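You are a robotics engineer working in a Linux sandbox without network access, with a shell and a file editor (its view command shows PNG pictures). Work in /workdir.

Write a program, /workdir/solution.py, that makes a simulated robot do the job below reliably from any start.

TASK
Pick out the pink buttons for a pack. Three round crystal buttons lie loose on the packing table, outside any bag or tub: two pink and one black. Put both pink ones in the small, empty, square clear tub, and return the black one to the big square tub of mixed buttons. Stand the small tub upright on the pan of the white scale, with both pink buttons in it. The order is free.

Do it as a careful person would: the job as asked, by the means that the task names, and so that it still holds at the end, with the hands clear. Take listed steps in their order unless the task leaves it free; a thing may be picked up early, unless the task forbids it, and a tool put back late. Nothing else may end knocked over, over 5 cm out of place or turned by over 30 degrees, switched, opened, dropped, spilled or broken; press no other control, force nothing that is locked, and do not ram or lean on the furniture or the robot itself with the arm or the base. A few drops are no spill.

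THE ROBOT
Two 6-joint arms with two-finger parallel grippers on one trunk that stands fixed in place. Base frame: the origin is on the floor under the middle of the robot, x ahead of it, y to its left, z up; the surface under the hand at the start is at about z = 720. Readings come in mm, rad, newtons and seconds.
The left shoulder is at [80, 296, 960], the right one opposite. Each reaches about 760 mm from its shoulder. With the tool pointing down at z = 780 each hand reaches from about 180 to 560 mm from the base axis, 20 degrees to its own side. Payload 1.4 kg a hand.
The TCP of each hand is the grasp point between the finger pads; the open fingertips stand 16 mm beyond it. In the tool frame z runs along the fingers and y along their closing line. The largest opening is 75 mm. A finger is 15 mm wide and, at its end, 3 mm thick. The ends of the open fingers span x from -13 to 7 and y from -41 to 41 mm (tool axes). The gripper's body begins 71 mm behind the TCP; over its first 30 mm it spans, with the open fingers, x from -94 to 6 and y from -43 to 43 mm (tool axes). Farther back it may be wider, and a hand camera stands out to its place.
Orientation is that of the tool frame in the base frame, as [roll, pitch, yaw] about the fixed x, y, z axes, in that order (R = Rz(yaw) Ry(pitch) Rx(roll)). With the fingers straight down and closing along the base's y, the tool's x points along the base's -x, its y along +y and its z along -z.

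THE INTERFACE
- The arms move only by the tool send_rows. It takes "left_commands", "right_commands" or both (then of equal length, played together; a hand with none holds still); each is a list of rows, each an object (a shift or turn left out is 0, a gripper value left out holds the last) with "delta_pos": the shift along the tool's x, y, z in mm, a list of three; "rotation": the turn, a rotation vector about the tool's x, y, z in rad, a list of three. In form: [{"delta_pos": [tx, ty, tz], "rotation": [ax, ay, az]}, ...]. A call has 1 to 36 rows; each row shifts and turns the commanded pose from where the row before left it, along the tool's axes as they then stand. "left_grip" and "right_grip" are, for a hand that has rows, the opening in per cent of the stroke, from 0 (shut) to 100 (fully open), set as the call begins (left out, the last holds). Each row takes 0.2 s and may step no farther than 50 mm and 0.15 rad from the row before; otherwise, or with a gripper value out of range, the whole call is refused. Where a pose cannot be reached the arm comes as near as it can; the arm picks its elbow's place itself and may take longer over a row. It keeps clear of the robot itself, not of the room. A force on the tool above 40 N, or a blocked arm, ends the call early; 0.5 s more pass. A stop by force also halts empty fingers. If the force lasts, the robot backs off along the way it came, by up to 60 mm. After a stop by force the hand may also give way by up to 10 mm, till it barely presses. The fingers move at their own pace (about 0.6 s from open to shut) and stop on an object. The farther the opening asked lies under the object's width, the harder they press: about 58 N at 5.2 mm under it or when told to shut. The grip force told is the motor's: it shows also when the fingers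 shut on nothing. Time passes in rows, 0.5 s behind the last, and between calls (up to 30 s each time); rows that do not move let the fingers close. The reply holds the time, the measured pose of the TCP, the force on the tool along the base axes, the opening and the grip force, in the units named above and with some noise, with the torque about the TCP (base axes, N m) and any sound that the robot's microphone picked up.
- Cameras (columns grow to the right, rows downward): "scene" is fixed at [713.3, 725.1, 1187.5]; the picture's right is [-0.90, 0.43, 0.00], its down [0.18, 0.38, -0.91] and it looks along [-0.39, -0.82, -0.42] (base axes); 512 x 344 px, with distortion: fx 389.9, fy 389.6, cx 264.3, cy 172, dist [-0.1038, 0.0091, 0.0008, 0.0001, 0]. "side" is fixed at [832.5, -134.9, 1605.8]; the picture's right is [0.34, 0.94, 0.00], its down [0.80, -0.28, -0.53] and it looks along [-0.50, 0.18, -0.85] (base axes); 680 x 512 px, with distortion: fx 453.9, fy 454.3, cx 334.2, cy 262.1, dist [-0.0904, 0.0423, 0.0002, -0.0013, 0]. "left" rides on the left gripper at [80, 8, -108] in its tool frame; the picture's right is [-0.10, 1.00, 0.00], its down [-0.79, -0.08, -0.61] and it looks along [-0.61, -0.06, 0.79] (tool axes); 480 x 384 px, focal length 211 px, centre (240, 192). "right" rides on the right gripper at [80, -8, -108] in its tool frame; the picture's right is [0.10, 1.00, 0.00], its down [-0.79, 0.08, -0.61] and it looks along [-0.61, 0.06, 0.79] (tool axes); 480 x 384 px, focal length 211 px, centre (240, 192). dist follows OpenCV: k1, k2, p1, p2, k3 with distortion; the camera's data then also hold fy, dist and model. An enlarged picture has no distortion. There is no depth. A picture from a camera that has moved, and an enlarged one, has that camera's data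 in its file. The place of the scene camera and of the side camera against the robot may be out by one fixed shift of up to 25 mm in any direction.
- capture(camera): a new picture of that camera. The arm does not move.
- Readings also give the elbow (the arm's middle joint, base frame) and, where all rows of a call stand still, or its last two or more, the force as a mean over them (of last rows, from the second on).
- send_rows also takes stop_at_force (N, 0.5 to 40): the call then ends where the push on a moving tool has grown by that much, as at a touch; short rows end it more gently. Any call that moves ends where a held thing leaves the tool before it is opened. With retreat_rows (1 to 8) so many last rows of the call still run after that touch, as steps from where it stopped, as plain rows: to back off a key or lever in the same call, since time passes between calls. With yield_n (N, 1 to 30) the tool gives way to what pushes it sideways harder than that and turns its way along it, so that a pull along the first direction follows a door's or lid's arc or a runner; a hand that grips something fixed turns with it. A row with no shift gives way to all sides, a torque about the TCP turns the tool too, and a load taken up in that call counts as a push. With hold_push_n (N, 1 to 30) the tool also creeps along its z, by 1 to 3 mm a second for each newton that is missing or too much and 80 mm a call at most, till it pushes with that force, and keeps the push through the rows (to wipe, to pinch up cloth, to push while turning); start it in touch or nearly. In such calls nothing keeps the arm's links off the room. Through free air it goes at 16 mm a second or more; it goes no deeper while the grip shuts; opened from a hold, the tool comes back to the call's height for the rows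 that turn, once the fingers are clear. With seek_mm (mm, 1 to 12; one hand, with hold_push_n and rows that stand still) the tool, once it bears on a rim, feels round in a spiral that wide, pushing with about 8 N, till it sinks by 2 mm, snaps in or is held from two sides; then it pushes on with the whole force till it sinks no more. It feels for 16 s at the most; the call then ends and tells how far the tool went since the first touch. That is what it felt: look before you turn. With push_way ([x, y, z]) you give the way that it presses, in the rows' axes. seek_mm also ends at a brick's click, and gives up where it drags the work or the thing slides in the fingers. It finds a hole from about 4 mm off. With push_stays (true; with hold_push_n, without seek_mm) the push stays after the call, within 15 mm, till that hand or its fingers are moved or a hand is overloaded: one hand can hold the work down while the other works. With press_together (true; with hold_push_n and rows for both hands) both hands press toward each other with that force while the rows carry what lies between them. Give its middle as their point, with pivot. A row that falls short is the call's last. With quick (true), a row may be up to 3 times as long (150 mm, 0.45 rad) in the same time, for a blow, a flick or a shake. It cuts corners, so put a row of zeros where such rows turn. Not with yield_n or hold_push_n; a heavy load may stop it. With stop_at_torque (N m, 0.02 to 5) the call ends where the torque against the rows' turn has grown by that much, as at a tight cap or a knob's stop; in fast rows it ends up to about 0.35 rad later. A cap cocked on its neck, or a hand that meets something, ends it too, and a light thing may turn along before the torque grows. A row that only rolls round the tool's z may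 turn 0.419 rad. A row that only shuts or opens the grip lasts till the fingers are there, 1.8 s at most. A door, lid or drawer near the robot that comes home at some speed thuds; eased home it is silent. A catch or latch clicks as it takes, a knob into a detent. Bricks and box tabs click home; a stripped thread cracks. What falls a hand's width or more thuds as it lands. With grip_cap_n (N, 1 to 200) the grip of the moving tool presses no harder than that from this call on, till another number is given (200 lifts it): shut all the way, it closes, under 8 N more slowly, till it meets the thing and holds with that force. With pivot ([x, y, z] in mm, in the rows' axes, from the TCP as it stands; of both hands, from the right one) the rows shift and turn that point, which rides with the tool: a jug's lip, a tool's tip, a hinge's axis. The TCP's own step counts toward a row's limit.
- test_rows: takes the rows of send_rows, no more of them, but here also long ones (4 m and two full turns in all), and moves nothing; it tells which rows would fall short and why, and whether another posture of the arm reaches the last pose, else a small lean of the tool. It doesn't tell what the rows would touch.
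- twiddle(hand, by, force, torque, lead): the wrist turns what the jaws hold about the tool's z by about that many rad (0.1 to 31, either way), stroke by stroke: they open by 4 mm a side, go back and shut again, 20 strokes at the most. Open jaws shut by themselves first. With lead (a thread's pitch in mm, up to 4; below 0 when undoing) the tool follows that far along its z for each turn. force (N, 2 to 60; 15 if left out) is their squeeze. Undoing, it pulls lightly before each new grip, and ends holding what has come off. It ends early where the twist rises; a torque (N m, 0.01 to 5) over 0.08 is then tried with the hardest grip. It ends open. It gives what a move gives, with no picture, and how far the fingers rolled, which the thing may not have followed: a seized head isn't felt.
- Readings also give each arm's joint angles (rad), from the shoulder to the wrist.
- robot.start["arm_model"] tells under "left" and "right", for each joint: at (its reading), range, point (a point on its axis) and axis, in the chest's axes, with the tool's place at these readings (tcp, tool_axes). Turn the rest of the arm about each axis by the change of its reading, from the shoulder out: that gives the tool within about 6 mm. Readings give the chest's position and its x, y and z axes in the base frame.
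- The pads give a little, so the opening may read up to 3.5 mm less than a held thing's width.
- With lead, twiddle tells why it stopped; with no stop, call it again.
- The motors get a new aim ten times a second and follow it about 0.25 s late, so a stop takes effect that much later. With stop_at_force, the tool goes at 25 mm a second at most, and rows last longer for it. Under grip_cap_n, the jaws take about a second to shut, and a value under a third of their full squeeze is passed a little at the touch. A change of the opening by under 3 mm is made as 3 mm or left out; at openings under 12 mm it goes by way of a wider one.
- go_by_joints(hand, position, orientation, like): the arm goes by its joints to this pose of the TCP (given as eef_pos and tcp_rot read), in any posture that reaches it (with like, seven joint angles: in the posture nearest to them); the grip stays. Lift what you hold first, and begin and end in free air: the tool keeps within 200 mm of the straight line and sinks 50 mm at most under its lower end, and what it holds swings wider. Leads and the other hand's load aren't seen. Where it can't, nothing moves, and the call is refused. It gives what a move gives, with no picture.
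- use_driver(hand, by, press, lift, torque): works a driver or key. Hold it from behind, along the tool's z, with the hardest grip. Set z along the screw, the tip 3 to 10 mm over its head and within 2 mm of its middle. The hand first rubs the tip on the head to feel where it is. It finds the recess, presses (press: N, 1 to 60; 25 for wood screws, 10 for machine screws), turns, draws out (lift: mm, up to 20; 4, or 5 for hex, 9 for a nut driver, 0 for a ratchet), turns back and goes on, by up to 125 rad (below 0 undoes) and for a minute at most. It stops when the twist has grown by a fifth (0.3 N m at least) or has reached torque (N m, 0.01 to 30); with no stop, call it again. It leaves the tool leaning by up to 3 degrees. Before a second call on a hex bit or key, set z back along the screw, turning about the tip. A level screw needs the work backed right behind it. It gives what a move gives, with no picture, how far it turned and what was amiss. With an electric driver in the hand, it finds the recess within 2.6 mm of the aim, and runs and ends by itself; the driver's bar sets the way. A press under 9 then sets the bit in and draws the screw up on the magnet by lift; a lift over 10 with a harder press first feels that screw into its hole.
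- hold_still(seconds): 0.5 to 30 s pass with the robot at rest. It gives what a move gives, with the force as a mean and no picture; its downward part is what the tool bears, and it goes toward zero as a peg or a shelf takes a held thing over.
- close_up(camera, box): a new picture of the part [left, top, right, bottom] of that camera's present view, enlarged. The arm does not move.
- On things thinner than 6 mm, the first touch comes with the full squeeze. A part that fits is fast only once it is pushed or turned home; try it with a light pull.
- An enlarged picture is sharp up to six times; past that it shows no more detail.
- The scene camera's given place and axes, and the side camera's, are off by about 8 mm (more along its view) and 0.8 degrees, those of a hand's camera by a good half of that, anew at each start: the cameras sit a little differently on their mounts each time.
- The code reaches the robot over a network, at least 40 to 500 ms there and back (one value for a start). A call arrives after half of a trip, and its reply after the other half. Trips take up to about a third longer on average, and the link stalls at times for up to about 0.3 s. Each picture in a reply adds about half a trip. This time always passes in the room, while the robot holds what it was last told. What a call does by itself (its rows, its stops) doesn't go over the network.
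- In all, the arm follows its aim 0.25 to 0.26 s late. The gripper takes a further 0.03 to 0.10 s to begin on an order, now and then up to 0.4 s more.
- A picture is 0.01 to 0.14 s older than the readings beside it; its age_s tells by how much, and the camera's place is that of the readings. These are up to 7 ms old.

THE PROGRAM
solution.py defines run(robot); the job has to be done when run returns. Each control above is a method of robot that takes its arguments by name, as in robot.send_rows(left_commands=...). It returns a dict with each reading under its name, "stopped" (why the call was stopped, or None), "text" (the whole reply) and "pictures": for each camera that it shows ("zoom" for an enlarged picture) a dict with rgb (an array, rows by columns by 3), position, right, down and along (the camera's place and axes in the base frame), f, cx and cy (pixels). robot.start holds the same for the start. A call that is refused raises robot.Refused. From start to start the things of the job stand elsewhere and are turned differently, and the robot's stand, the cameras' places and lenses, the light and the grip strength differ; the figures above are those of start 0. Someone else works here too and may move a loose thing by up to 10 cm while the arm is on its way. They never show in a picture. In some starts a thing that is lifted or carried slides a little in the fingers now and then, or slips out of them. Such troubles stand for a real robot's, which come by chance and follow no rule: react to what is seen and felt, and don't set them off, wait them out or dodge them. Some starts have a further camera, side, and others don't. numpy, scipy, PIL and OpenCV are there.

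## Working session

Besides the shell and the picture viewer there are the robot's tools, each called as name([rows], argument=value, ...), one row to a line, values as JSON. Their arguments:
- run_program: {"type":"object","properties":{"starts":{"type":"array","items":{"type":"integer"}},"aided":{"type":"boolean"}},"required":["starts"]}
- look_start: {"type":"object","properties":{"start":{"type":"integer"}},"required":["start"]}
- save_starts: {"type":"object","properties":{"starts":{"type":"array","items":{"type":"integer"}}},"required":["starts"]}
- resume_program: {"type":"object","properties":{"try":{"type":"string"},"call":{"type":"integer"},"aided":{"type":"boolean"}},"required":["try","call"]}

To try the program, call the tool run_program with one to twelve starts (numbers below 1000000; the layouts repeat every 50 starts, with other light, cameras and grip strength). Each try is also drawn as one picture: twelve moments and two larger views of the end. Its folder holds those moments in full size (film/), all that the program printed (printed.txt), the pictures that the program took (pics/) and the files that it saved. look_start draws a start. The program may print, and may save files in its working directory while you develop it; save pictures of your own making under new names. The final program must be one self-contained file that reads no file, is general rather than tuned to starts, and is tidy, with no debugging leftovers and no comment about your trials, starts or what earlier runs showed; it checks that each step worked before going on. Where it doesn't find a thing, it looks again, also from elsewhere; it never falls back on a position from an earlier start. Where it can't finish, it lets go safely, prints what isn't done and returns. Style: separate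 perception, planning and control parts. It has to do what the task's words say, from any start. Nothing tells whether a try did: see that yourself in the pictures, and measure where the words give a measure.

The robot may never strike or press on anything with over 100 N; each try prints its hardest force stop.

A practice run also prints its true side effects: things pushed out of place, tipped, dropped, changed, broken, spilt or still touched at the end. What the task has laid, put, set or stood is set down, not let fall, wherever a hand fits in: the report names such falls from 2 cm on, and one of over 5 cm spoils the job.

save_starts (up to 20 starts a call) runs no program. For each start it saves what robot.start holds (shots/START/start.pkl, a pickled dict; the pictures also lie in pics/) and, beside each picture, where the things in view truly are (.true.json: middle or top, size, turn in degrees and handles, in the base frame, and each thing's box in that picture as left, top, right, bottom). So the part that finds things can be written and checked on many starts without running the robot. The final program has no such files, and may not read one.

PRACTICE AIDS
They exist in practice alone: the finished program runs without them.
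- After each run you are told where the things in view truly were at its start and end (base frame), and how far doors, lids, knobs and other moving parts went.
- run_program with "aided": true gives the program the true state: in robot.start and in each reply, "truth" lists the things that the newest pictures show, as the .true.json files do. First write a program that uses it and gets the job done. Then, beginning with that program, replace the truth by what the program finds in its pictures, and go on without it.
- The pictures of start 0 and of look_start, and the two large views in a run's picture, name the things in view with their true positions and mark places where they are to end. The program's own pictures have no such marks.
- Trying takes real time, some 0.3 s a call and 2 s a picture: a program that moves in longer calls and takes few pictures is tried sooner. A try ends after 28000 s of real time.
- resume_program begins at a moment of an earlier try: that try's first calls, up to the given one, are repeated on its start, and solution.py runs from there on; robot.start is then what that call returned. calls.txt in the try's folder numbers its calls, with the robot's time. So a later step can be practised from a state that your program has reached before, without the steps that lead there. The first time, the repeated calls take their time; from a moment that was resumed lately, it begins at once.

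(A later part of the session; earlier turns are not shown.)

run_program(starts=[1,2,5,7,11,14,22,23,29,33,36,38], aided=true)

```text
start 1: the program ran to its end; ended at 31 s after 39 calls; force stops 0; side effects: none; picture: runs/007_start1/film.png
truly, at the start (base frame, mm): crystal button middle [466.0, 227.0, 723.0], turned -176.0 degrees; small tub middle [221.0, 141.0, 745.0], turned 34.0 degrees; crystal button middle [232.0, 19.0, 723.0], turned -153.0 degrees; button scale pan top [478.0, -130.0, 738.0], turned -90.0 degrees; crystal button middle [569.0, 281.0, 723.0], turned -97.0 degrees; square tub middle [495.0, 94.0, 754.0], turned 83.0 degrees; button scale tare button middle [374.0, -185.0, 739.0], slid to -0.0 (shut 0.0, open 2.0); button scale middle [460.0, -130.0, 729.0], turned -90.0 degrees; lilac crystal button middle [553.0, 337.0, 723.0], turned -6.0 degrees; lilac crystal button middle [564.0, 311.0, 723.0], turned 26.0 degrees; lilac crystal button middle [566.0, 330.0, 723.0], turned 4.0 degrees; lilac crystal button middle [567.0, 346.0, 723.0], turned -76.0 degrees; lilac crystal button middle [578.0, 318.0, 723.0], turned 86.0 degrees; small zip bag middle [584.0, 337.0, 724.0], its own corners [[532.0, 346.0, 725.0], [557.0, 292.0, 725.0], [637.0, 327.0, 722.0], [612.0, 382.0, 721.0]], 100% lying open; lilac crystal button middle [586.0, 337.0, 723.0], turned -86.0 degrees; lilac crystal button middle [581.0, 351.0, 723.0], turned -36.0 degrees
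truly, at the end (base frame, mm): crystal button middle [466.0, 227.0, 723.0], turned -176.0 degrees; small tub middle [221.0, 141.0, 745.0], turned 34.0 degrees; crystal button middle [232.0, 19.0, 723.0], turned -153.0 degrees; button scale pan top [478.0, -130.0, 738.0], turned -90.0 degrees; crystal button middle [569.0, 281.0, 723.0], turned -97.0 degrees; square tub middle [495.0, 94.0, 754.0], turned 83.0 degrees; lilac crystal button middle [475.0, 534.0, 728.0], turned 84.0 degrees; lilac crystal button middle [474.0, 549.0, 728.0], turned 55.0 degrees; lilac crystal button middle [489.0, 537.0, 729.0], turned -66.0 degrees; button scale tare button middle [374.0, -185.0, 739.0], slid to -0.0 (shut 0.0, open 2.0); lilac crystal button middle [488.0, 550.0, 730.0], turned 84.0 degrees; narrow zip bag of seven lilac buttons middle [504.0, 538.0, 735.0], its own corners [[457.0, 561.0, 730.0], [460.0, 509.0, 729.0], [553.0, 514.0, 738.0], [549.0, 567.0, 739.0]], 100% lying open; lilac crystal button middle [501.0, 545.0, 732.0], turned -43.0 degrees; crystal button middle [473.0, 584.0, 727.0], turned -24.0 degrees; narrow zip bag of lilac buttons and one blue middle [508.0, 538.0, 727.0], its own corners [[556.0, 514.0, 729.0], [553.0, 567.0, 729.0], [460.0, 562.0, 726.0], [463.0, 509.0, 725.0]], 100% lying open; crystal button middle [474.0, 599.0, 727.0], turned -37.0 degrees
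truly, parts that move: button scale tare button slides from 0 (shut) to 2 (open) mm: -0 at the start, -0 to -0 on the way, -0 at the end

start 2: the program ran to its end; ended at 30 s after 39 calls; force stops 0; side effects: none; picture: runs/007_start2/film.png
truly, at the start (base frame, mm): crystal button middle [390.0, 339.0, 723.0], turned -144.0 degrees; small tub middle [273.0, 132.0, 745.0], turned -147.0 degrees; crystal button middle [403.0, -29.0, 723.0], turned 7.0 degrees; button scale pan top [528.0, -180.0, 738.0], turned -90.0 degrees; crystal button middle [567.0, 340.0, 723.0], turned 36.0 degrees; square tub middle [613.0, 64.0, 754.0], turned -178.0 degrees; button scale tare button middle [424.0, -235.0, 739.0], slid to -0.0 (shut 0.0, open 2.0); button scale middle [510.0, -180.0, 729.0], turned -90.0 degrees; lilac crystal button middle [534.0, 474.0, 729.0], turned 42.0 degrees; lilac crystal button middle [525.0, 484.0, 728.0], turned 84.0 degrees; lilac crystal button middle [603.0, 287.0, 723.0], turned -6.0 degrees; lilac crystal button middle [524.0, 499.0, 728.0], turned 55.0 degrees; lilac crystal button middle [548.0, 476.0, 732.0], turned -13.0 degrees; lilac crystal button middle [539.0, 487.0, 729.0], turned -66.0 degrees; lilac crystal button middle [614.0, 261.0, 723.0], turned 26.0 degrees; lilac crystal button middle [616.0, 280.0, 723.0], turned 4.0 degrees
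truly, at the end (base frame, mm): crystal button middle [390.0, 339.0, 723.0], turned -144.0 degrees; small tub middle [273.0, 132.0, 745.0], turned -147.0 degrees; crystal button middle [403.0, -29.0, 723.0], turned 7.0 degrees; button scale pan top [528.0, -180.0, 738.0], turned -90.0 degrees; crystal button middle [567.0, 340.0, 723.0], turned 36.0 degrees; square tub middle [613.0, 64.0, 754.0], turned -178.0 degrees; button scale tare button middle [424.0, -235.0, 739.0], slid to -0.0 (shut 0.0, open 2.0); lilac crystal button middle [525.0, 484.0, 728.0], turned 84.0 degrees; lilac crystal button middle [524.0, 499.0, 728.0], turned 55.0 degrees; lilac crystal button middle [534.0, 474.0, 729.0], turned 42.0 degrees; lilac crystal button middle [539.0, 487.0, 729.0], turned -66.0 degrees; lilac crystal button middle [548.0, 476.0, 732.0], turned -13.0 degrees; narrow zip bag of seven lilac buttons middle [554.0, 488.0, 735.0], its own corners [[507.0, 511.0, 730.0], [510.0, 459.0, 729.0], [603.0, 464.0, 738.0], [599.0, 517.0, 739.0]], 100% lying open; narrow zip bag of lilac buttons and one blue middle [558.0, 488.0, 727.0], its own corners [[606.0, 464.0, 729.0], [603.0, 517.0, 729.0], [510.0, 512.0, 726.0], [513.0, 459.0, 725.0]], 100% lying open; narrow zip bag of eight lilac buttons middle [550.0, 542.0, 734.0], its own corners [[597.0, 518.0, 728.0], [594.0, 571.0, 729.0], [502.0, 566.0, 738.0], [505.0, 513.0, 737.0]], 100% lying open; oblong tub middle [552.0, 542.0, 745.0], turned -87.0 degrees
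truly, parts that move: button scale tare button slides from 0 (shut) to 2 (open) mm: -0 at the start, -0 to -0 on the way, -0 at the end

start 5: the program ran to its end; ended at 26 s after 39 calls; force stops 0; side effects: none; picture: runs/007_start5/film.png
truly, at the start (base frame, mm): crystal button middle [382.0, 366.0, 723.0], turned -112.0 degrees; small tub middle [327.0, 192.0, 745.0], turned 7.0 degrees; crystal button middle [423.0, -164.0, 723.0], turned 177.0 degrees; button scale pan top [578.0, -130.0, 738.0], turned -90.0 degrees; crystal button middle [512.0, 308.0, 723.0], turned 173.0 degrees; square tub middle [637.0, 116.0, 754.0], turned 21.0 degrees; button scale tare button middle [474.0, -185.0, 739.0], slid to -0.0 (shut 0.0, open 2.0); button scale middle [560.0, -130.0, 729.0], turned -90.0 degrees; lilac crystal button middle [653.0, 337.0, 723.0], turned -6.0 degrees; lilac crystal button middle [664.0, 311.0, 723.0], turned 26.0 degrees
truly, at the end (base frame, mm): crystal button middle [382.0, 366.0, 723.0], turned -112.0 degrees; small tub middle [327.0, 192.0, 745.0], turned 7.0 degrees; crystal button middle [423.0, -164.0, 723.0], turned 177.0 degrees; button scale pan top [578.0, -130.0, 738.0], turned -90.0 degrees; crystal button middle [512.0, 308.0, 723.0], turned 173.0 degrees; square tub middle [637.0, 116.0, 754.0], turned 21.0 degrees; button scale tare button middle [474.0, -185.0, 739.0], slid to -0.0 (shut 0.0, open 2.0); narrow zip bag of seven lilac buttons middle [604.0, 538.0, 735.0], its own corners [[557.0, 561.0, 730.0], [560.0, 509.0, 729.0], [653.0, 514.0, 738.0], [649.0, 567.0, 739.0]], 100% lying open
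truly, parts that move: button scale tare button slides from 0 (shut) to 2 (open) mm: -0 at the start, -0 to -0 on the way, -0 at the end

start 7: the program ran to its end; ended at 39 s after 39 calls; force stops 0; side effects: none; picture: runs/007_start7/film.png
truly, at the start (base frame, mm): crystal button middle [572.0, 230.0, 723.0], turned -69.0 degrees; small tub middle [405.0, 3.0, 745.0], turned -42.0 degrees; crystal button middle [321.0, -116.0, 723.0], turned -124.0 degrees; button scale pan top [528.0, -230.0, 738.0], turned -90.0 degrees; crystal button middle [425.0, 135.0, 723.0], turned 80.0 degrees; square tub middle [618.0, 66.0, 754.0], turned -176.0 degrees; button scale tare button middle [424.0, -285.0, 739.0], slid to -0.0 (shut 0.0, open 2.0); button scale middle [510.0, -230.0, 729.0], turned -90.0 degrees; crystal button middle [523.0, 484.0, 727.0], turned -24.0 degrees; lilac crystal button middle [524.0, 449.0, 728.0], turned 55.0 degrees; crystal button middle [524.0, 499.0, 727.0], turned -37.0 degrees; lilac crystal button middle [522.0, 534.0, 728.0], turned -72.0 degrees; lilac crystal button middle [525.0, 434.0, 728.0], turned 84.0 degrees; crystal button middle [522.0, 560.0, 728.0], turned -18.0 degrees; lilac crystal button middle [529.0, 548.0, 728.0], turned -48.0 degrees; lilac crystal button middle [538.0, 450.0, 730.0], turned 84.0 degrees
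truly, at the end (base frame, mm): crystal button middle [572.0, 230.0, 723.0], turned -69.0 degrees; small tub middle [405.0, 3.0, 745.0], turned -42.0 degrees; crystal button middle [321.0, -116.0, 723.0], turned -124.0 degrees; button scale pan top [528.0, -230.0, 738.0], turned -90.0 degrees; crystal button middle [425.0, 135.0, 723.0], turned 80.0 degrees; square tub middle [618.0, 66.0, 754.0], turned -176.0 degrees; button scale tare button middle [424.0, -285.0, 739.0], slid to -0.0 (shut 0.0, open 2.0); lilac crystal button middle [524.0, 449.0, 728.0], turned 55.0 degrees; lilac crystal button middle [525.0, 434.0, 728.0], turned 84.0 degrees; crystal button middle [523.0, 484.0, 727.0], turned -24.0 degrees; crystal button middle [524.0, 499.0, 727.0], turned -37.0 degrees; lilac crystal button middle [534.0, 424.0, 729.0], turned 42.0 degrees; lilac crystal button middle [538.0, 450.0, 730.0], turned 84.0 degrees; lilac crystal button middle [522.0, 534.0, 728.0], turned -72.0 degrees; lilac crystal button middle [548.0, 426.0, 732.0], turned -13.0 degrees; crystal button middle [522.0, 560.0, 728.0], turned -18.0 degrees
truly, parts that move: button scale tare button slides from 0 (shut) to 2 (open) mm: -0 at the start, -0 to -0 on the way, -0 at the end

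start 11: the program ran to its end; ended at 33 s after 39 calls; force stops 0; side effects: none; picture: runs/007_start11/film.png
truly, at the start (base frame, mm): crystal button middle [574.0, 341.0, 723.0], turned 29.0 degrees; small tub middle [358.0, -57.0, 745.0], turned 51.0 degrees; crystal button middle [360.0, -208.0, 723.0], turned 28.0 degrees; button scale pan top [578.0, -230.0, 738.0], turned -90.0 degrees; crystal button middle [614.0, 190.0, 723.0], turned -15.0 degrees; square tub middle [586.0, 39.0, 754.0], turned -90.0 degrees; lilac crystal button middle [575.0, 434.0, 728.0], turned 84.0 degrees; button scale tare button middle [474.0, -285.0, 739.0], slid to -0.0 (shut 0.0, open 2.0); lilac crystal button middle [584.0, 424.0, 729.0], turned 42.0 degrees; lilac crystal button middle [589.0, 437.0, 729.0], turned -66.0 degrees; narrow zip bag of eight lilac buttons middle [600.0, 492.0, 734.0], its own corners [[647.0, 468.0, 728.0], [644.0, 521.0, 729.0], [552.0, 516.0, 738.0], [555.0, 463.0, 737.0]], 100% lying open; lilac crystal button middle [598.0, 426.0, 732.0], turned -13.0 degrees; oblong tub middle [602.0, 492.0, 745.0], turned -87.0 degrees; lilac crystal button middle [601.0, 445.0, 732.0], turned -43.0 degrees; narrow zip bag of seven lilac buttons middle [604.0, 438.0, 735.0], its own corners [[557.0, 461.0, 730.0], [560.0, 409.0, 729.0], [653.0, 414.0, 738.0], [649.0, 467.0, 739.0]], 100% lying open; narrow zip bag of blue buttons middle [603.0, 492.0, 727.0], its own corners [[555.0, 516.0, 729.0], [558.0, 463.0, 729.0], [651.0, 469.0, 726.0], [648.0, 521.0, 726.0]], 100% lying open
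truly, at the end (base frame, mm): crystal button middle [574.0, 341.0, 723.0], turned 29.0 degrees; small tub middle [358.0, -57.0, 745.0], turned 51.0 degrees; crystal button middle [360.0, -208.0, 723.0], turned 28.0 degrees; button scale pan top [578.0, -230.0, 738.0], turned -90.0 degrees; crystal button middle [614.0, 190.0, 723.0], turned -15.0 degrees; square tub middle [586.0, 39.0, 754.0], turned -90.0 degrees; button scale tare button middle [474.0, -285.0, 739.0], slid to -0.0 (shut 0.0, open 2.0); lilac crystal button middle [575.0, 434.0, 728.0], turned 84.0 degrees; lilac crystal button middle [584.0, 424.0, 729.0], turned 42.0 degrees; lilac crystal button middle [589.0, 437.0, 729.0], turned -66.0 degrees; lilac crystal button middle [598.0, 426.0, 732.0], turned -13.0 degrees; lilac crystal button middle [601.0, 445.0, 732.0], turned -43.0 degrees; narrow zip bag of seven lilac buttons middle [604.0, 438.0, 735.0], its own corners [[557.0, 461.0, 730.0], [560.0, 409.0, 729.0], [653.0, 414.0, 738.0], [649.0, 467.0, 739.0]], 100% lying open; narrow zip bag of eight lilac buttons middle [600.0, 492.0, 734.0], its own corners [[647.0, 468.0, 728.0], [644.0, 521.0, 729.0], [552.0, 516.0, 738.0], [555.0, 463.0, 737.0]], 100% lying open; oblong tub middle [602.0, 492.0, 745.0], turned -87.0 degrees; lilac crystal button middle [607.0, 431.0, 727.0], turned -59.0 degrees
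truly, parts that move: button scale tare button slides from 0 (shut) to 2 (open) mm: -0 at the start, -0 to -0 on the way, -0 at the end

start 14: the program ran to its end; ended at 44 s after 39 calls; force stops 0; side effects: none; picture: runs/007_start14/film.png
truly, at the start (base frame, mm): crystal button middle [509.0, 241.0, 723.0], turned -70.0 degrees; small tub middle [247.0, -1.0, 745.0], turned -114.0 degrees; crystal button middle [375.0, -161.0, 723.0], turned -114.0 degrees; button scale pan top [528.0, -280.0, 738.0], turned -90.0 degrees; crystal button middle [558.0, 196.0, 723.0], turned 157.0 degrees; square tub middle [570.0, -47.0, 754.0], turned 26.0 degrees; button scale tare button middle [424.0, -335.0, 739.0], slid to -0.0 (shut 0.0, open 2.0); button scale middle [510.0, -280.0, 729.0], turned -90.0 degrees; lilac crystal button middle [524.0, 399.0, 728.0], turned 55.0 degrees; lilac crystal button middle [525.0, 384.0, 728.0], turned 84.0 degrees; lilac crystal button middle [534.0, 374.0, 729.0], turned 42.0 degrees; narrow zip bag of eight lilac buttons middle [550.0, 442.0, 734.0], its own corners [[597.0, 418.0, 728.0], [594.0, 471.0, 729.0], [502.0, 466.0, 738.0], [505.0, 413.0, 737.0]], 100% lying open; oblong tub middle [552.0, 442.0, 745.0], turned -87.0 degrees; narrow zip bag of lilac buttons and one teal middle [552.0, 497.0, 734.0], its own corners [[505.0, 521.0, 729.0], [508.0, 469.0, 730.0], [601.0, 474.0, 737.0], [597.0, 527.0, 737.0]], 100% lying open; narrow zip bag of blue buttons middle [553.0, 442.0, 727.0], its own corners [[505.0, 466.0, 729.0], [508.0, 413.0, 729.0], [601.0, 419.0, 726.0], [598.0, 471.0, 726.0]], 100% lying open; lilac crystal button middle [548.0, 376.0, 732.0], turned -13.0 degrees
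truly, at the end (base frame, mm): crystal button middle [509.0, 241.0, 723.0], turned -70.0 degrees; small tub middle [247.0, -1.0, 745.0], turned -114.0 degrees; crystal button middle [375.0, -161.0, 723.0], turned -114.0 degrees; button scale pan top [528.0, -280.0, 738.0], turned -90.0 degrees; crystal button middle [558.0, 196.0, 723.0], turned 157.0 degrees; square tub middle [570.0, -47.0, 754.0], turned 26.0 degrees; button scale tare button middle [424.0, -335.0, 739.0], slid to -0.0 (shut 0.0, open 2.0); lilac crystal button middle [524.0, 399.0, 728.0], turned 55.0 degrees; lilac crystal button middle [525.0, 384.0, 728.0], turned 84.0 degrees; lilac crystal button middle [534.0, 374.0, 729.0], turned 42.0 degrees; button scale middle [510.0, -280.0, 729.0], turned -90.0 degrees; narrow zip bag of eight lilac buttons middle [550.0, 442.0, 734.0], its own corners [[597.0, 418.0, 728.0], [594.0, 471.0, 729.0], [502.0, 466.0, 738.0], [505.0, 413.0, 737.0]], 100% lying open; oblong tub middle [552.0, 442.0, 745.0], turned -87.0 degrees; lilac crystal button middle [548.0, 376.0, 732.0], turned -13.0 degrees; narrow zip bag of seven lilac buttons middle [554.0, 388.0, 735.0], its own corners [[507.0, 411.0, 730.0], [510.0, 359.0, 729.0], [603.0, 364.0, 738.0], [599.0, 417.0, 739.0]], 100% lying open; narrow zip bag of blue buttons middle [553.0, 442.0, 727.0], its own corners [[505.0, 466.0, 729.0], [508.0, 413.0, 729.0], [601.0, 419.0, 726.0], [598.0, 471.0, 726.0]], 100% lying open
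truly, parts that move: button scale tare button slides from 0 (shut) to 2 (open) mm: -0 at the start, -0 to -0 on the way, -0 at the end

start 22: the program ran to its end; ended at 29 s after 39 calls; force stops 0; side effects: none; picture: runs/007_start22/film.png
truly, at the start (base frame, mm): crystal button middle [673.0, 273.0, 723.0], turned -85.0 degrees; small tub middle [499.0, -18.0, 745.0], turned -99.0 degrees; crystal button middle [322.0, -126.0, 723.0], turned -179.0 degrees; button scale pan top [628.0, -280.0, 738.0], turned -90.0 degrees; crystal button middle [590.0, 232.0, 723.0], turned -138.0 degrees; square tub middle [713.0, -13.0, 754.0], turned -102.0 degrees; button scale tare button middle [524.0, -335.0, 739.0], slid to -0.0 (shut 0.0, open 2.0); button scale middle [610.0, -280.0, 729.0], turned -90.0 degrees; hanging shirt middle [516.0, 755.0, 1187.0], its own corners [[219.0, 767.0, 918.0], [814.0, 741.0, 876.0], [713.0, 755.0, 1479.0], [314.0, 755.0, 1482.0]], 12% lying open; crystal button middle [623.0, 434.0, 727.0], turned -24.0 degrees; lilac crystal button middle [624.0, 399.0, 728.0], turned 55.0 degrees
truly, at the end (base frame, mm): crystal button middle [673.0, 273.0, 723.0], turned -85.0 degrees; small tub middle [499.0, -18.0, 745.0], turned -99.0 degrees; crystal button middle [322.0, -126.0, 723.0], turned -179.0 degrees; button scale pan top [628.0, -280.0, 738.0], turned -90.0 degrees; crystal button middle [590.0, 232.0, 723.0], turned -138.0 degrees; square tub middle [713.0, -13.0, 754.0], turned -102.0 degrees; button scale tare button middle [524.0, -335.0, 739.0], slid to -0.0 (shut 0.0, open 2.0)
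truly, parts that move: button scale tare button slides from 0 (shut) to 2 (open) mm: -0 at the start, -0 to -0 on the way, -0 at the end

start 23: the program ran to its end; ended at 28 s after 39 calls; force stops 0; side effects: none; picture: runs/007_start23/film.png
truly, at the start (base frame, mm): crystal button middle [439.0, 325.0, 723.0], turned -60.0 degrees; small tub middle [377.0, 177.0, 745.0], turned 3.0 degrees; crystal button middle [404.0, 38.0, 723.0], turned -114.0 degrees; button scale pan top [528.0, -130.0, 738.0], turned -90.0 degrees; crystal button middle [483.0, 348.0, 723.0], turned -102.0 degrees; square tub middle [572.0, 124.0, 754.0], turned -79.0 degrees; button scale tare button middle [424.0, -185.0, 739.0], slid to -0.0 (shut 0.0, open 2.0); button scale middle [510.0, -130.0, 729.0], turned -90.0 degrees; lilac crystal button middle [603.0, 337.0, 723.0], turned -6.0 degrees; lilac crystal button middle [614.0, 311.0, 723.0], turned 26.0 degrees; lilac crystal button middle [616.0, 330.0, 723.0], turned 4.0 degrees; lilac crystal button middle [617.0, 346.0, 723.0], turned -76.0 degrees; lilac crystal button middle [628.0, 318.0, 723.0], turned 86.0 degrees
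truly, at the end (base frame, mm): crystal button middle [439.0, 325.0, 723.0], turned -60.0 degrees; small tub middle [377.0, 177.0, 745.0], turned 3.0 degrees; crystal button middle [404.0, 38.0, 723.0], turned -114.0 degrees; button scale pan top [528.0, -130.0, 738.0], turned -90.0 degrees; crystal button middle [483.0, 348.0, 723.0], turned -102.0 degrees; square tub middle [572.0, 124.0, 754.0], turned -79.0 degrees; button scale tare button middle [424.0, -185.0, 739.0], slid to -0.0 (shut 0.0, open 2.0); narrow zip bag of seven lilac buttons middle [554.0, 538.0, 735.0], its own corners [[507.0, 561.0, 730.0], [510.0, 509.0, 729.0], [603.0, 514.0, 738.0], [599.0, 567.0, 739.0]], 100% lying open; narrow zip bag of lilac buttons and one blue middle [558.0, 538.0, 727.0], its own corners [[606.0, 514.0, 729.0], [603.0, 567.0, 729.0], [510.0, 562.0, 726.0], [513.0, 509.0, 725.0]], 100% lying open; narrow zip bag of eight lilac buttons middle [550.0, 592.0, 734.0], its own corners [[597.0, 568.0, 728.0], [594.0, 621.0, 729.0], [502.0, 616.0, 738.0], [505.0, 563.0, 737.0]], 100% lying open; oblong tub middle [552.0, 592.0, 745.0], turned -87.0 degrees; narrow zip bag of blue buttons middle [553.0, 592.0, 727.0], its own corners [[505.0, 616.0, 729.0], [508.0, 563.0, 729.0], [601.0, 569.0, 726.0], [598.0, 621.0, 726.0]], 100% lying open; lilac crystal button middle [603.0, 337.0, 723.0], turned -6.0 degrees; narrow zip bag of lilac buttons and one teal middle [552.0, 647.0, 734.0], its own corners [[505.0, 671.0, 729.0], [508.0, 619.0, 730.0], [601.0, 624.0, 737.0], [597.0, 677.0, 737.0]], 100% lying open
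truly, parts that move: button scale tare button slides from 0 (shut) to 2 (open) mm: -0 at the start, -0 to -0 on the way, -0 at the end

start 29: the program ran to its end; ended at 27 s after 39 calls; force stops 0; side effects: none; picture: runs/007_start29/film.png
truly, at the start (base frame, mm): crystal button middle [564.0, 280.0, 723.0], turned -103.0 degrees; small tub middle [317.0, 133.0, 745.0], turned 94.0 degrees; crystal button middle [380.0, -109.0, 723.0], turned 15.0 degrees; button scale pan top [528.0, -230.0, 738.0], turned -90.0 degrees; crystal button middle [494.0, 305.0, 723.0], turned -40.0 degrees; square tub middle [558.0, 52.0, 754.0], turned 61.0 degrees; button scale tare button middle [424.0, -285.0, 739.0], slid to -0.0 (shut 0.0, open 2.0); lilac crystal button middle [534.0, 424.0, 729.0], turned 42.0 degrees; lilac crystal button middle [525.0, 434.0, 728.0], turned 84.0 degrees; lilac crystal button middle [524.0, 449.0, 728.0], turned 55.0 degrees; lilac crystal button middle [548.0, 426.0, 732.0], turned -13.0 degrees; lilac crystal button middle [602.0, 237.0, 723.0], turned -6.0 degrees; lilac crystal button middle [539.0, 437.0, 729.0], turned -66.0 degrees; narrow zip bag of seven lilac buttons middle [554.0, 438.0, 735.0], its own corners [[507.0, 461.0, 730.0], [510.0, 409.0, 729.0], [603.0, 414.0, 738.0], [599.0, 467.0, 739.0]], 100% lying open; lilac crystal button middle [538.0, 450.0, 730.0], turned 84.0 degrees; lilac crystal button middle [614.0, 212.0, 723.0], turned 26.0 degrees
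truly, at the end (base frame, mm): crystal button middle [564.0, 280.0, 723.0], turned -103.0 degrees; small tub middle [317.0, 133.0, 745.0], turned 94.0 degrees; crystal button middle [380.0, -109.0, 723.0], turned 15.0 degrees; button scale pan top [528.0, -230.0, 738.0], turned -90.0 degrees; crystal button middle [494.0, 305.0, 723.0], turned -40.0 degrees; square tub middle [558.0, 52.0, 754.0], turned 61.0 degrees; button scale tare button middle [424.0, -285.0, 739.0], slid to -0.0 (shut 0.0, open 2.0); lilac crystal button middle [524.0, 449.0, 728.0], turned 55.0 degrees; lilac crystal button middle [525.0, 434.0, 728.0], turned 84.0 degrees; crystal button middle [523.0, 484.0, 727.0], turned -24.0 degrees; crystal button middle [524.0, 499.0, 727.0], turned -37.0 degrees; lilac crystal button middle [534.0, 424.0, 729.0], turned 42.0 degrees; lilac crystal button middle [538.0, 450.0, 730.0], turned 84.0 degrees; lilac crystal button middle [539.0, 437.0, 729.0], turned -66.0 degrees; lilac crystal button middle [548.0, 426.0, 732.0], turned -13.0 degrees; crystal button middle [541.0, 484.0, 727.0], turned 5.0 degrees
truly, parts that move: button scale tare button slides from 0 (shut) to 2 (open) mm: -0 at the start, -0 to -0 on the way, -0 at the end

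start 33: the program ran to its end; ended at 32 s after 39 calls; force stops 0; side effects: none; picture: runs/007_start33/film.png
truly, at the start (base frame, mm): crystal button middle [524.0, 200.0, 723.0], turned 5.0 degrees; small tub middle [217.0, 163.0, 745.0], turned -106.0 degrees; crystal button middle [201.0, -122.0, 723.0], turned -132.0 degrees; button scale pan top [478.0, -180.0, 738.0], turned -90.0 degrees; crystal button middle [579.0, 223.0, 723.0], turned 34.0 degrees; square tub middle [550.0, 69.0, 754.0], turned -7.0 degrees; button scale tare button middle [374.0, -235.0, 739.0], slid to -0.0 (shut 0.0, open 2.0); button scale middle [460.0, -180.0, 729.0], turned -90.0 degrees; lilac crystal button middle [553.0, 287.0, 723.0], turned -6.0 degrees; lilac crystal button middle [564.0, 261.0, 723.0], turned 26.0 degrees; lilac crystal button middle [566.0, 280.0, 723.0], turned 4.0 degrees; lilac crystal button middle [567.0, 296.0, 723.0], turned -76.0 degrees; lilac crystal button middle [578.0, 268.0, 723.0], turned 86.0 degrees; small zip bag middle [584.0, 287.0, 724.0], its own corners [[532.0, 296.0, 725.0], [556.0, 242.0, 725.0], [637.0, 277.0, 722.0], [612.0, 332.0, 721.0]], 100% lying open; lilac crystal button middle [581.0, 301.0, 723.0], turned -36.0 degrees; lilac crystal button middle [586.0, 287.0, 723.0], turned -86.0 degrees
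truly, at the end (base frame, mm): crystal button middle [524.0, 200.0, 723.0], turned 5.0 degrees; small tub middle [217.0, 163.0, 745.0], turned -106.0 degrees; crystal button middle [201.0, -122.0, 723.0], turned -132.0 degrees; button scale pan top [478.0, -180.0, 738.0], turned -90.0 degrees; crystal button middle [579.0, 223.0, 723.0], turned 34.0 degrees; square tub middle [550.0, 69.0, 754.0], turned -7.0 degrees; button scale tare button middle [374.0, -235.0, 739.0], slid to -0.0 (shut 0.0, open 2.0); lilac crystal button middle [475.0, 484.0, 728.0], turned 84.0 degrees; lilac crystal button middle [474.0, 499.0, 728.0], turned 55.0 degrees; lilac crystal button middle [488.0, 500.0, 730.0], turned 84.0 degrees; narrow zip bag of seven lilac buttons middle [504.0, 488.0, 735.0], its own corners [[457.0, 511.0, 730.0], [460.0, 459.0, 729.0], [553.0, 464.0, 738.0], [549.0, 517.0, 739.0]], 100% lying open; lilac crystal button middle [501.0, 495.0, 732.0], turned -43.0 degrees; narrow zip bag of lilac buttons and one blue middle [508.0, 488.0, 727.0], its own corners [[556.0, 464.0, 729.0], [553.0, 517.0, 729.0], [460.0, 512.0, 726.0], [463.0, 459.0, 725.0]], 100% lying open; narrow zip bag of eight lilac buttons middle [500.0, 542.0, 734.0], its own corners [[547.0, 518.0, 728.0], [544.0, 571.0, 729.0], [452.0, 566.0, 738.0], [455.0, 513.0, 737.0]], 100% lying open; lilac crystal button middle [499.0, 544.0, 733.0], turned -33.0 degrees; oblong tub middle [502.0, 542.0, 745.0], turned -87.0 degrees
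truly, parts that move: button scale tare button slides from 0 (shut) to 2 (open) mm: -0 at the start, -0 to -0 on the way, -0 at the end

start 36: the program ran to its end; ended at 44 s after 39 calls; force stops 0; side effects: none; picture: runs/007_start36/film.png
truly, at the start (base frame, mm): crystal button middle [501.0, 304.0, 723.0], turned -20.0 degrees; small tub middle [328.0, 79.0, 745.0], turned 43.0 degrees; crystal button middle [407.0, -60.0, 723.0], turned -134.0 degrees; button scale pan top [578.0, -180.0, 738.0], turned -90.0 degrees; crystal button middle [679.0, 216.0, 723.0], turned -129.0 degrees; square tub middle [656.0, 69.0, 754.0], turned 168.0 degrees; button scale tare button middle [474.0, -235.0, 739.0], slid to -0.0 (shut 0.0, open 2.0); button scale middle [560.0, -180.0, 729.0], turned -90.0 degrees; lilac crystal button middle [574.0, 499.0, 728.0], turned 55.0 degrees; lilac crystal button middle [575.0, 484.0, 728.0], turned 84.0 degrees
truly, at the end (base frame, mm): crystal button middle [501.0, 304.0, 723.0], turned -20.0 degrees; small tub middle [328.0, 79.0, 745.0], turned 43.0 degrees; crystal button middle [407.0, -60.0, 723.0], turned -134.0 degrees; button scale pan top [578.0, -180.0, 738.0], turned -90.0 degrees; crystal button middle [679.0, 216.0, 723.0], turned -129.0 degrees; square tub middle [656.0, 69.0, 754.0], turned 168.0 degrees; button scale tare button middle [474.0, -235.0, 739.0], slid to -0.0 (shut 0.0, open 2.0); lilac crystal button middle [575.0, 484.0, 728.0], turned 84.0 degrees; lilac crystal button middle [574.0, 499.0, 728.0], turned 55.0 degrees; lilac crystal button middle [584.0, 474.0, 729.0], turned 42.0 degrees; lilac crystal button middle [589.0, 487.0, 729.0], turned -66.0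 degrees; lilac crystal button middle [598.0, 476.0, 732.0], turned -13.0 degrees; narrow zip bag of seven lilac buttons middle [604.0, 488.0, 735.0], its own corners [[557.0, 511.0, 730.0], [560.0, 459.0, 729.0], [653.0, 464.0, 738.0], [649.0, 517.0, 739.0]], 100% lying open; lilac crystal button middle [607.0, 481.0, 727.0], turned -59.0 degrees; narrow zip bag of eight lilac buttons middle [600.0, 542.0, 734.0], its own corners [[647.0, 518.0, 728.0], [644.0, 571.0, 729.0], [552.0, 566.0, 738.0], [555.0, 513.0, 737.0]], 100% lying open; oblong tub middle [602.0, 542.0, 745.0], turned -87.0 degrees
truly, parts that move: button scale tare button slides from 0 (shut) to 2 (open) mm: -0 at the start, -0 to -0 on the way, -0 at the end

start 38: the program ran to its end; ended at 26 s after 39 calls; force stops 0; side effects: none; picture: runs/007_start38/film.png
truly, at the start (base frame, mm): crystal button middle [474.0, 387.0, 723.0], turned -130.0 degrees; small tub middle [304.0, 104.0, 745.0], turned -178.0 degrees; crystal button middle [415.0, -14.0, 723.0], turned 140.0 degrees; button scale pan top [578.0, -130.0, 738.0], turned -90.0 degrees; crystal button middle [589.0, 370.0, 723.0], turned -113.0 degrees; square tub middle [517.0, 133.0, 754.0], turned -174.0 degrees; button scale tare button middle [474.0, -185.0, 739.0], slid to -0.0 (shut 0.0, open 2.0); button scale middle [560.0, -130.0, 729.0], turned -90.0 degrees; lilac crystal button middle [575.0, 534.0, 728.0], turned 84.0 degrees
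truly, at the end (base frame, mm): crystal button middle [474.0, 387.0, 723.0], turned -130.0 degrees; small tub middle [304.0, 104.0, 745.0], turned -178.0 degrees; crystal button middle [415.0, -14.0, 723.0], turned 140.0 degrees; button scale pan top [578.0, -130.0, 738.0], turned -90.0 degrees; crystal button middle [589.0, 370.0, 723.0], turned -113.0 degrees; square tub middle [517.0, 133.0, 754.0], turned -174.0 degrees; button scale tare button middle [474.0, -185.0, 739.0], slid to -0.0 (shut 0.0, open 2.0); lilac crystal button middle [575.0, 534.0, 728.0], turned 84.0 degrees; lilac crystal button middle [584.0, 524.0, 729.0], turned 42.0 degrees; narrow zip bag of seven lilac buttons middle [604.0, 538.0, 735.0], its own corners [[557.0, 561.0, 730.0], [560.0, 509.0, 729.0], [653.0, 514.0, 738.0], [649.0, 567.0, 739.0]], 100% lying open
truly, parts that move: button scale tare button slides from 0 (shut) to 2 (open) mm: -0 at the start, -0 to -0 on the way, -0 at the end
```

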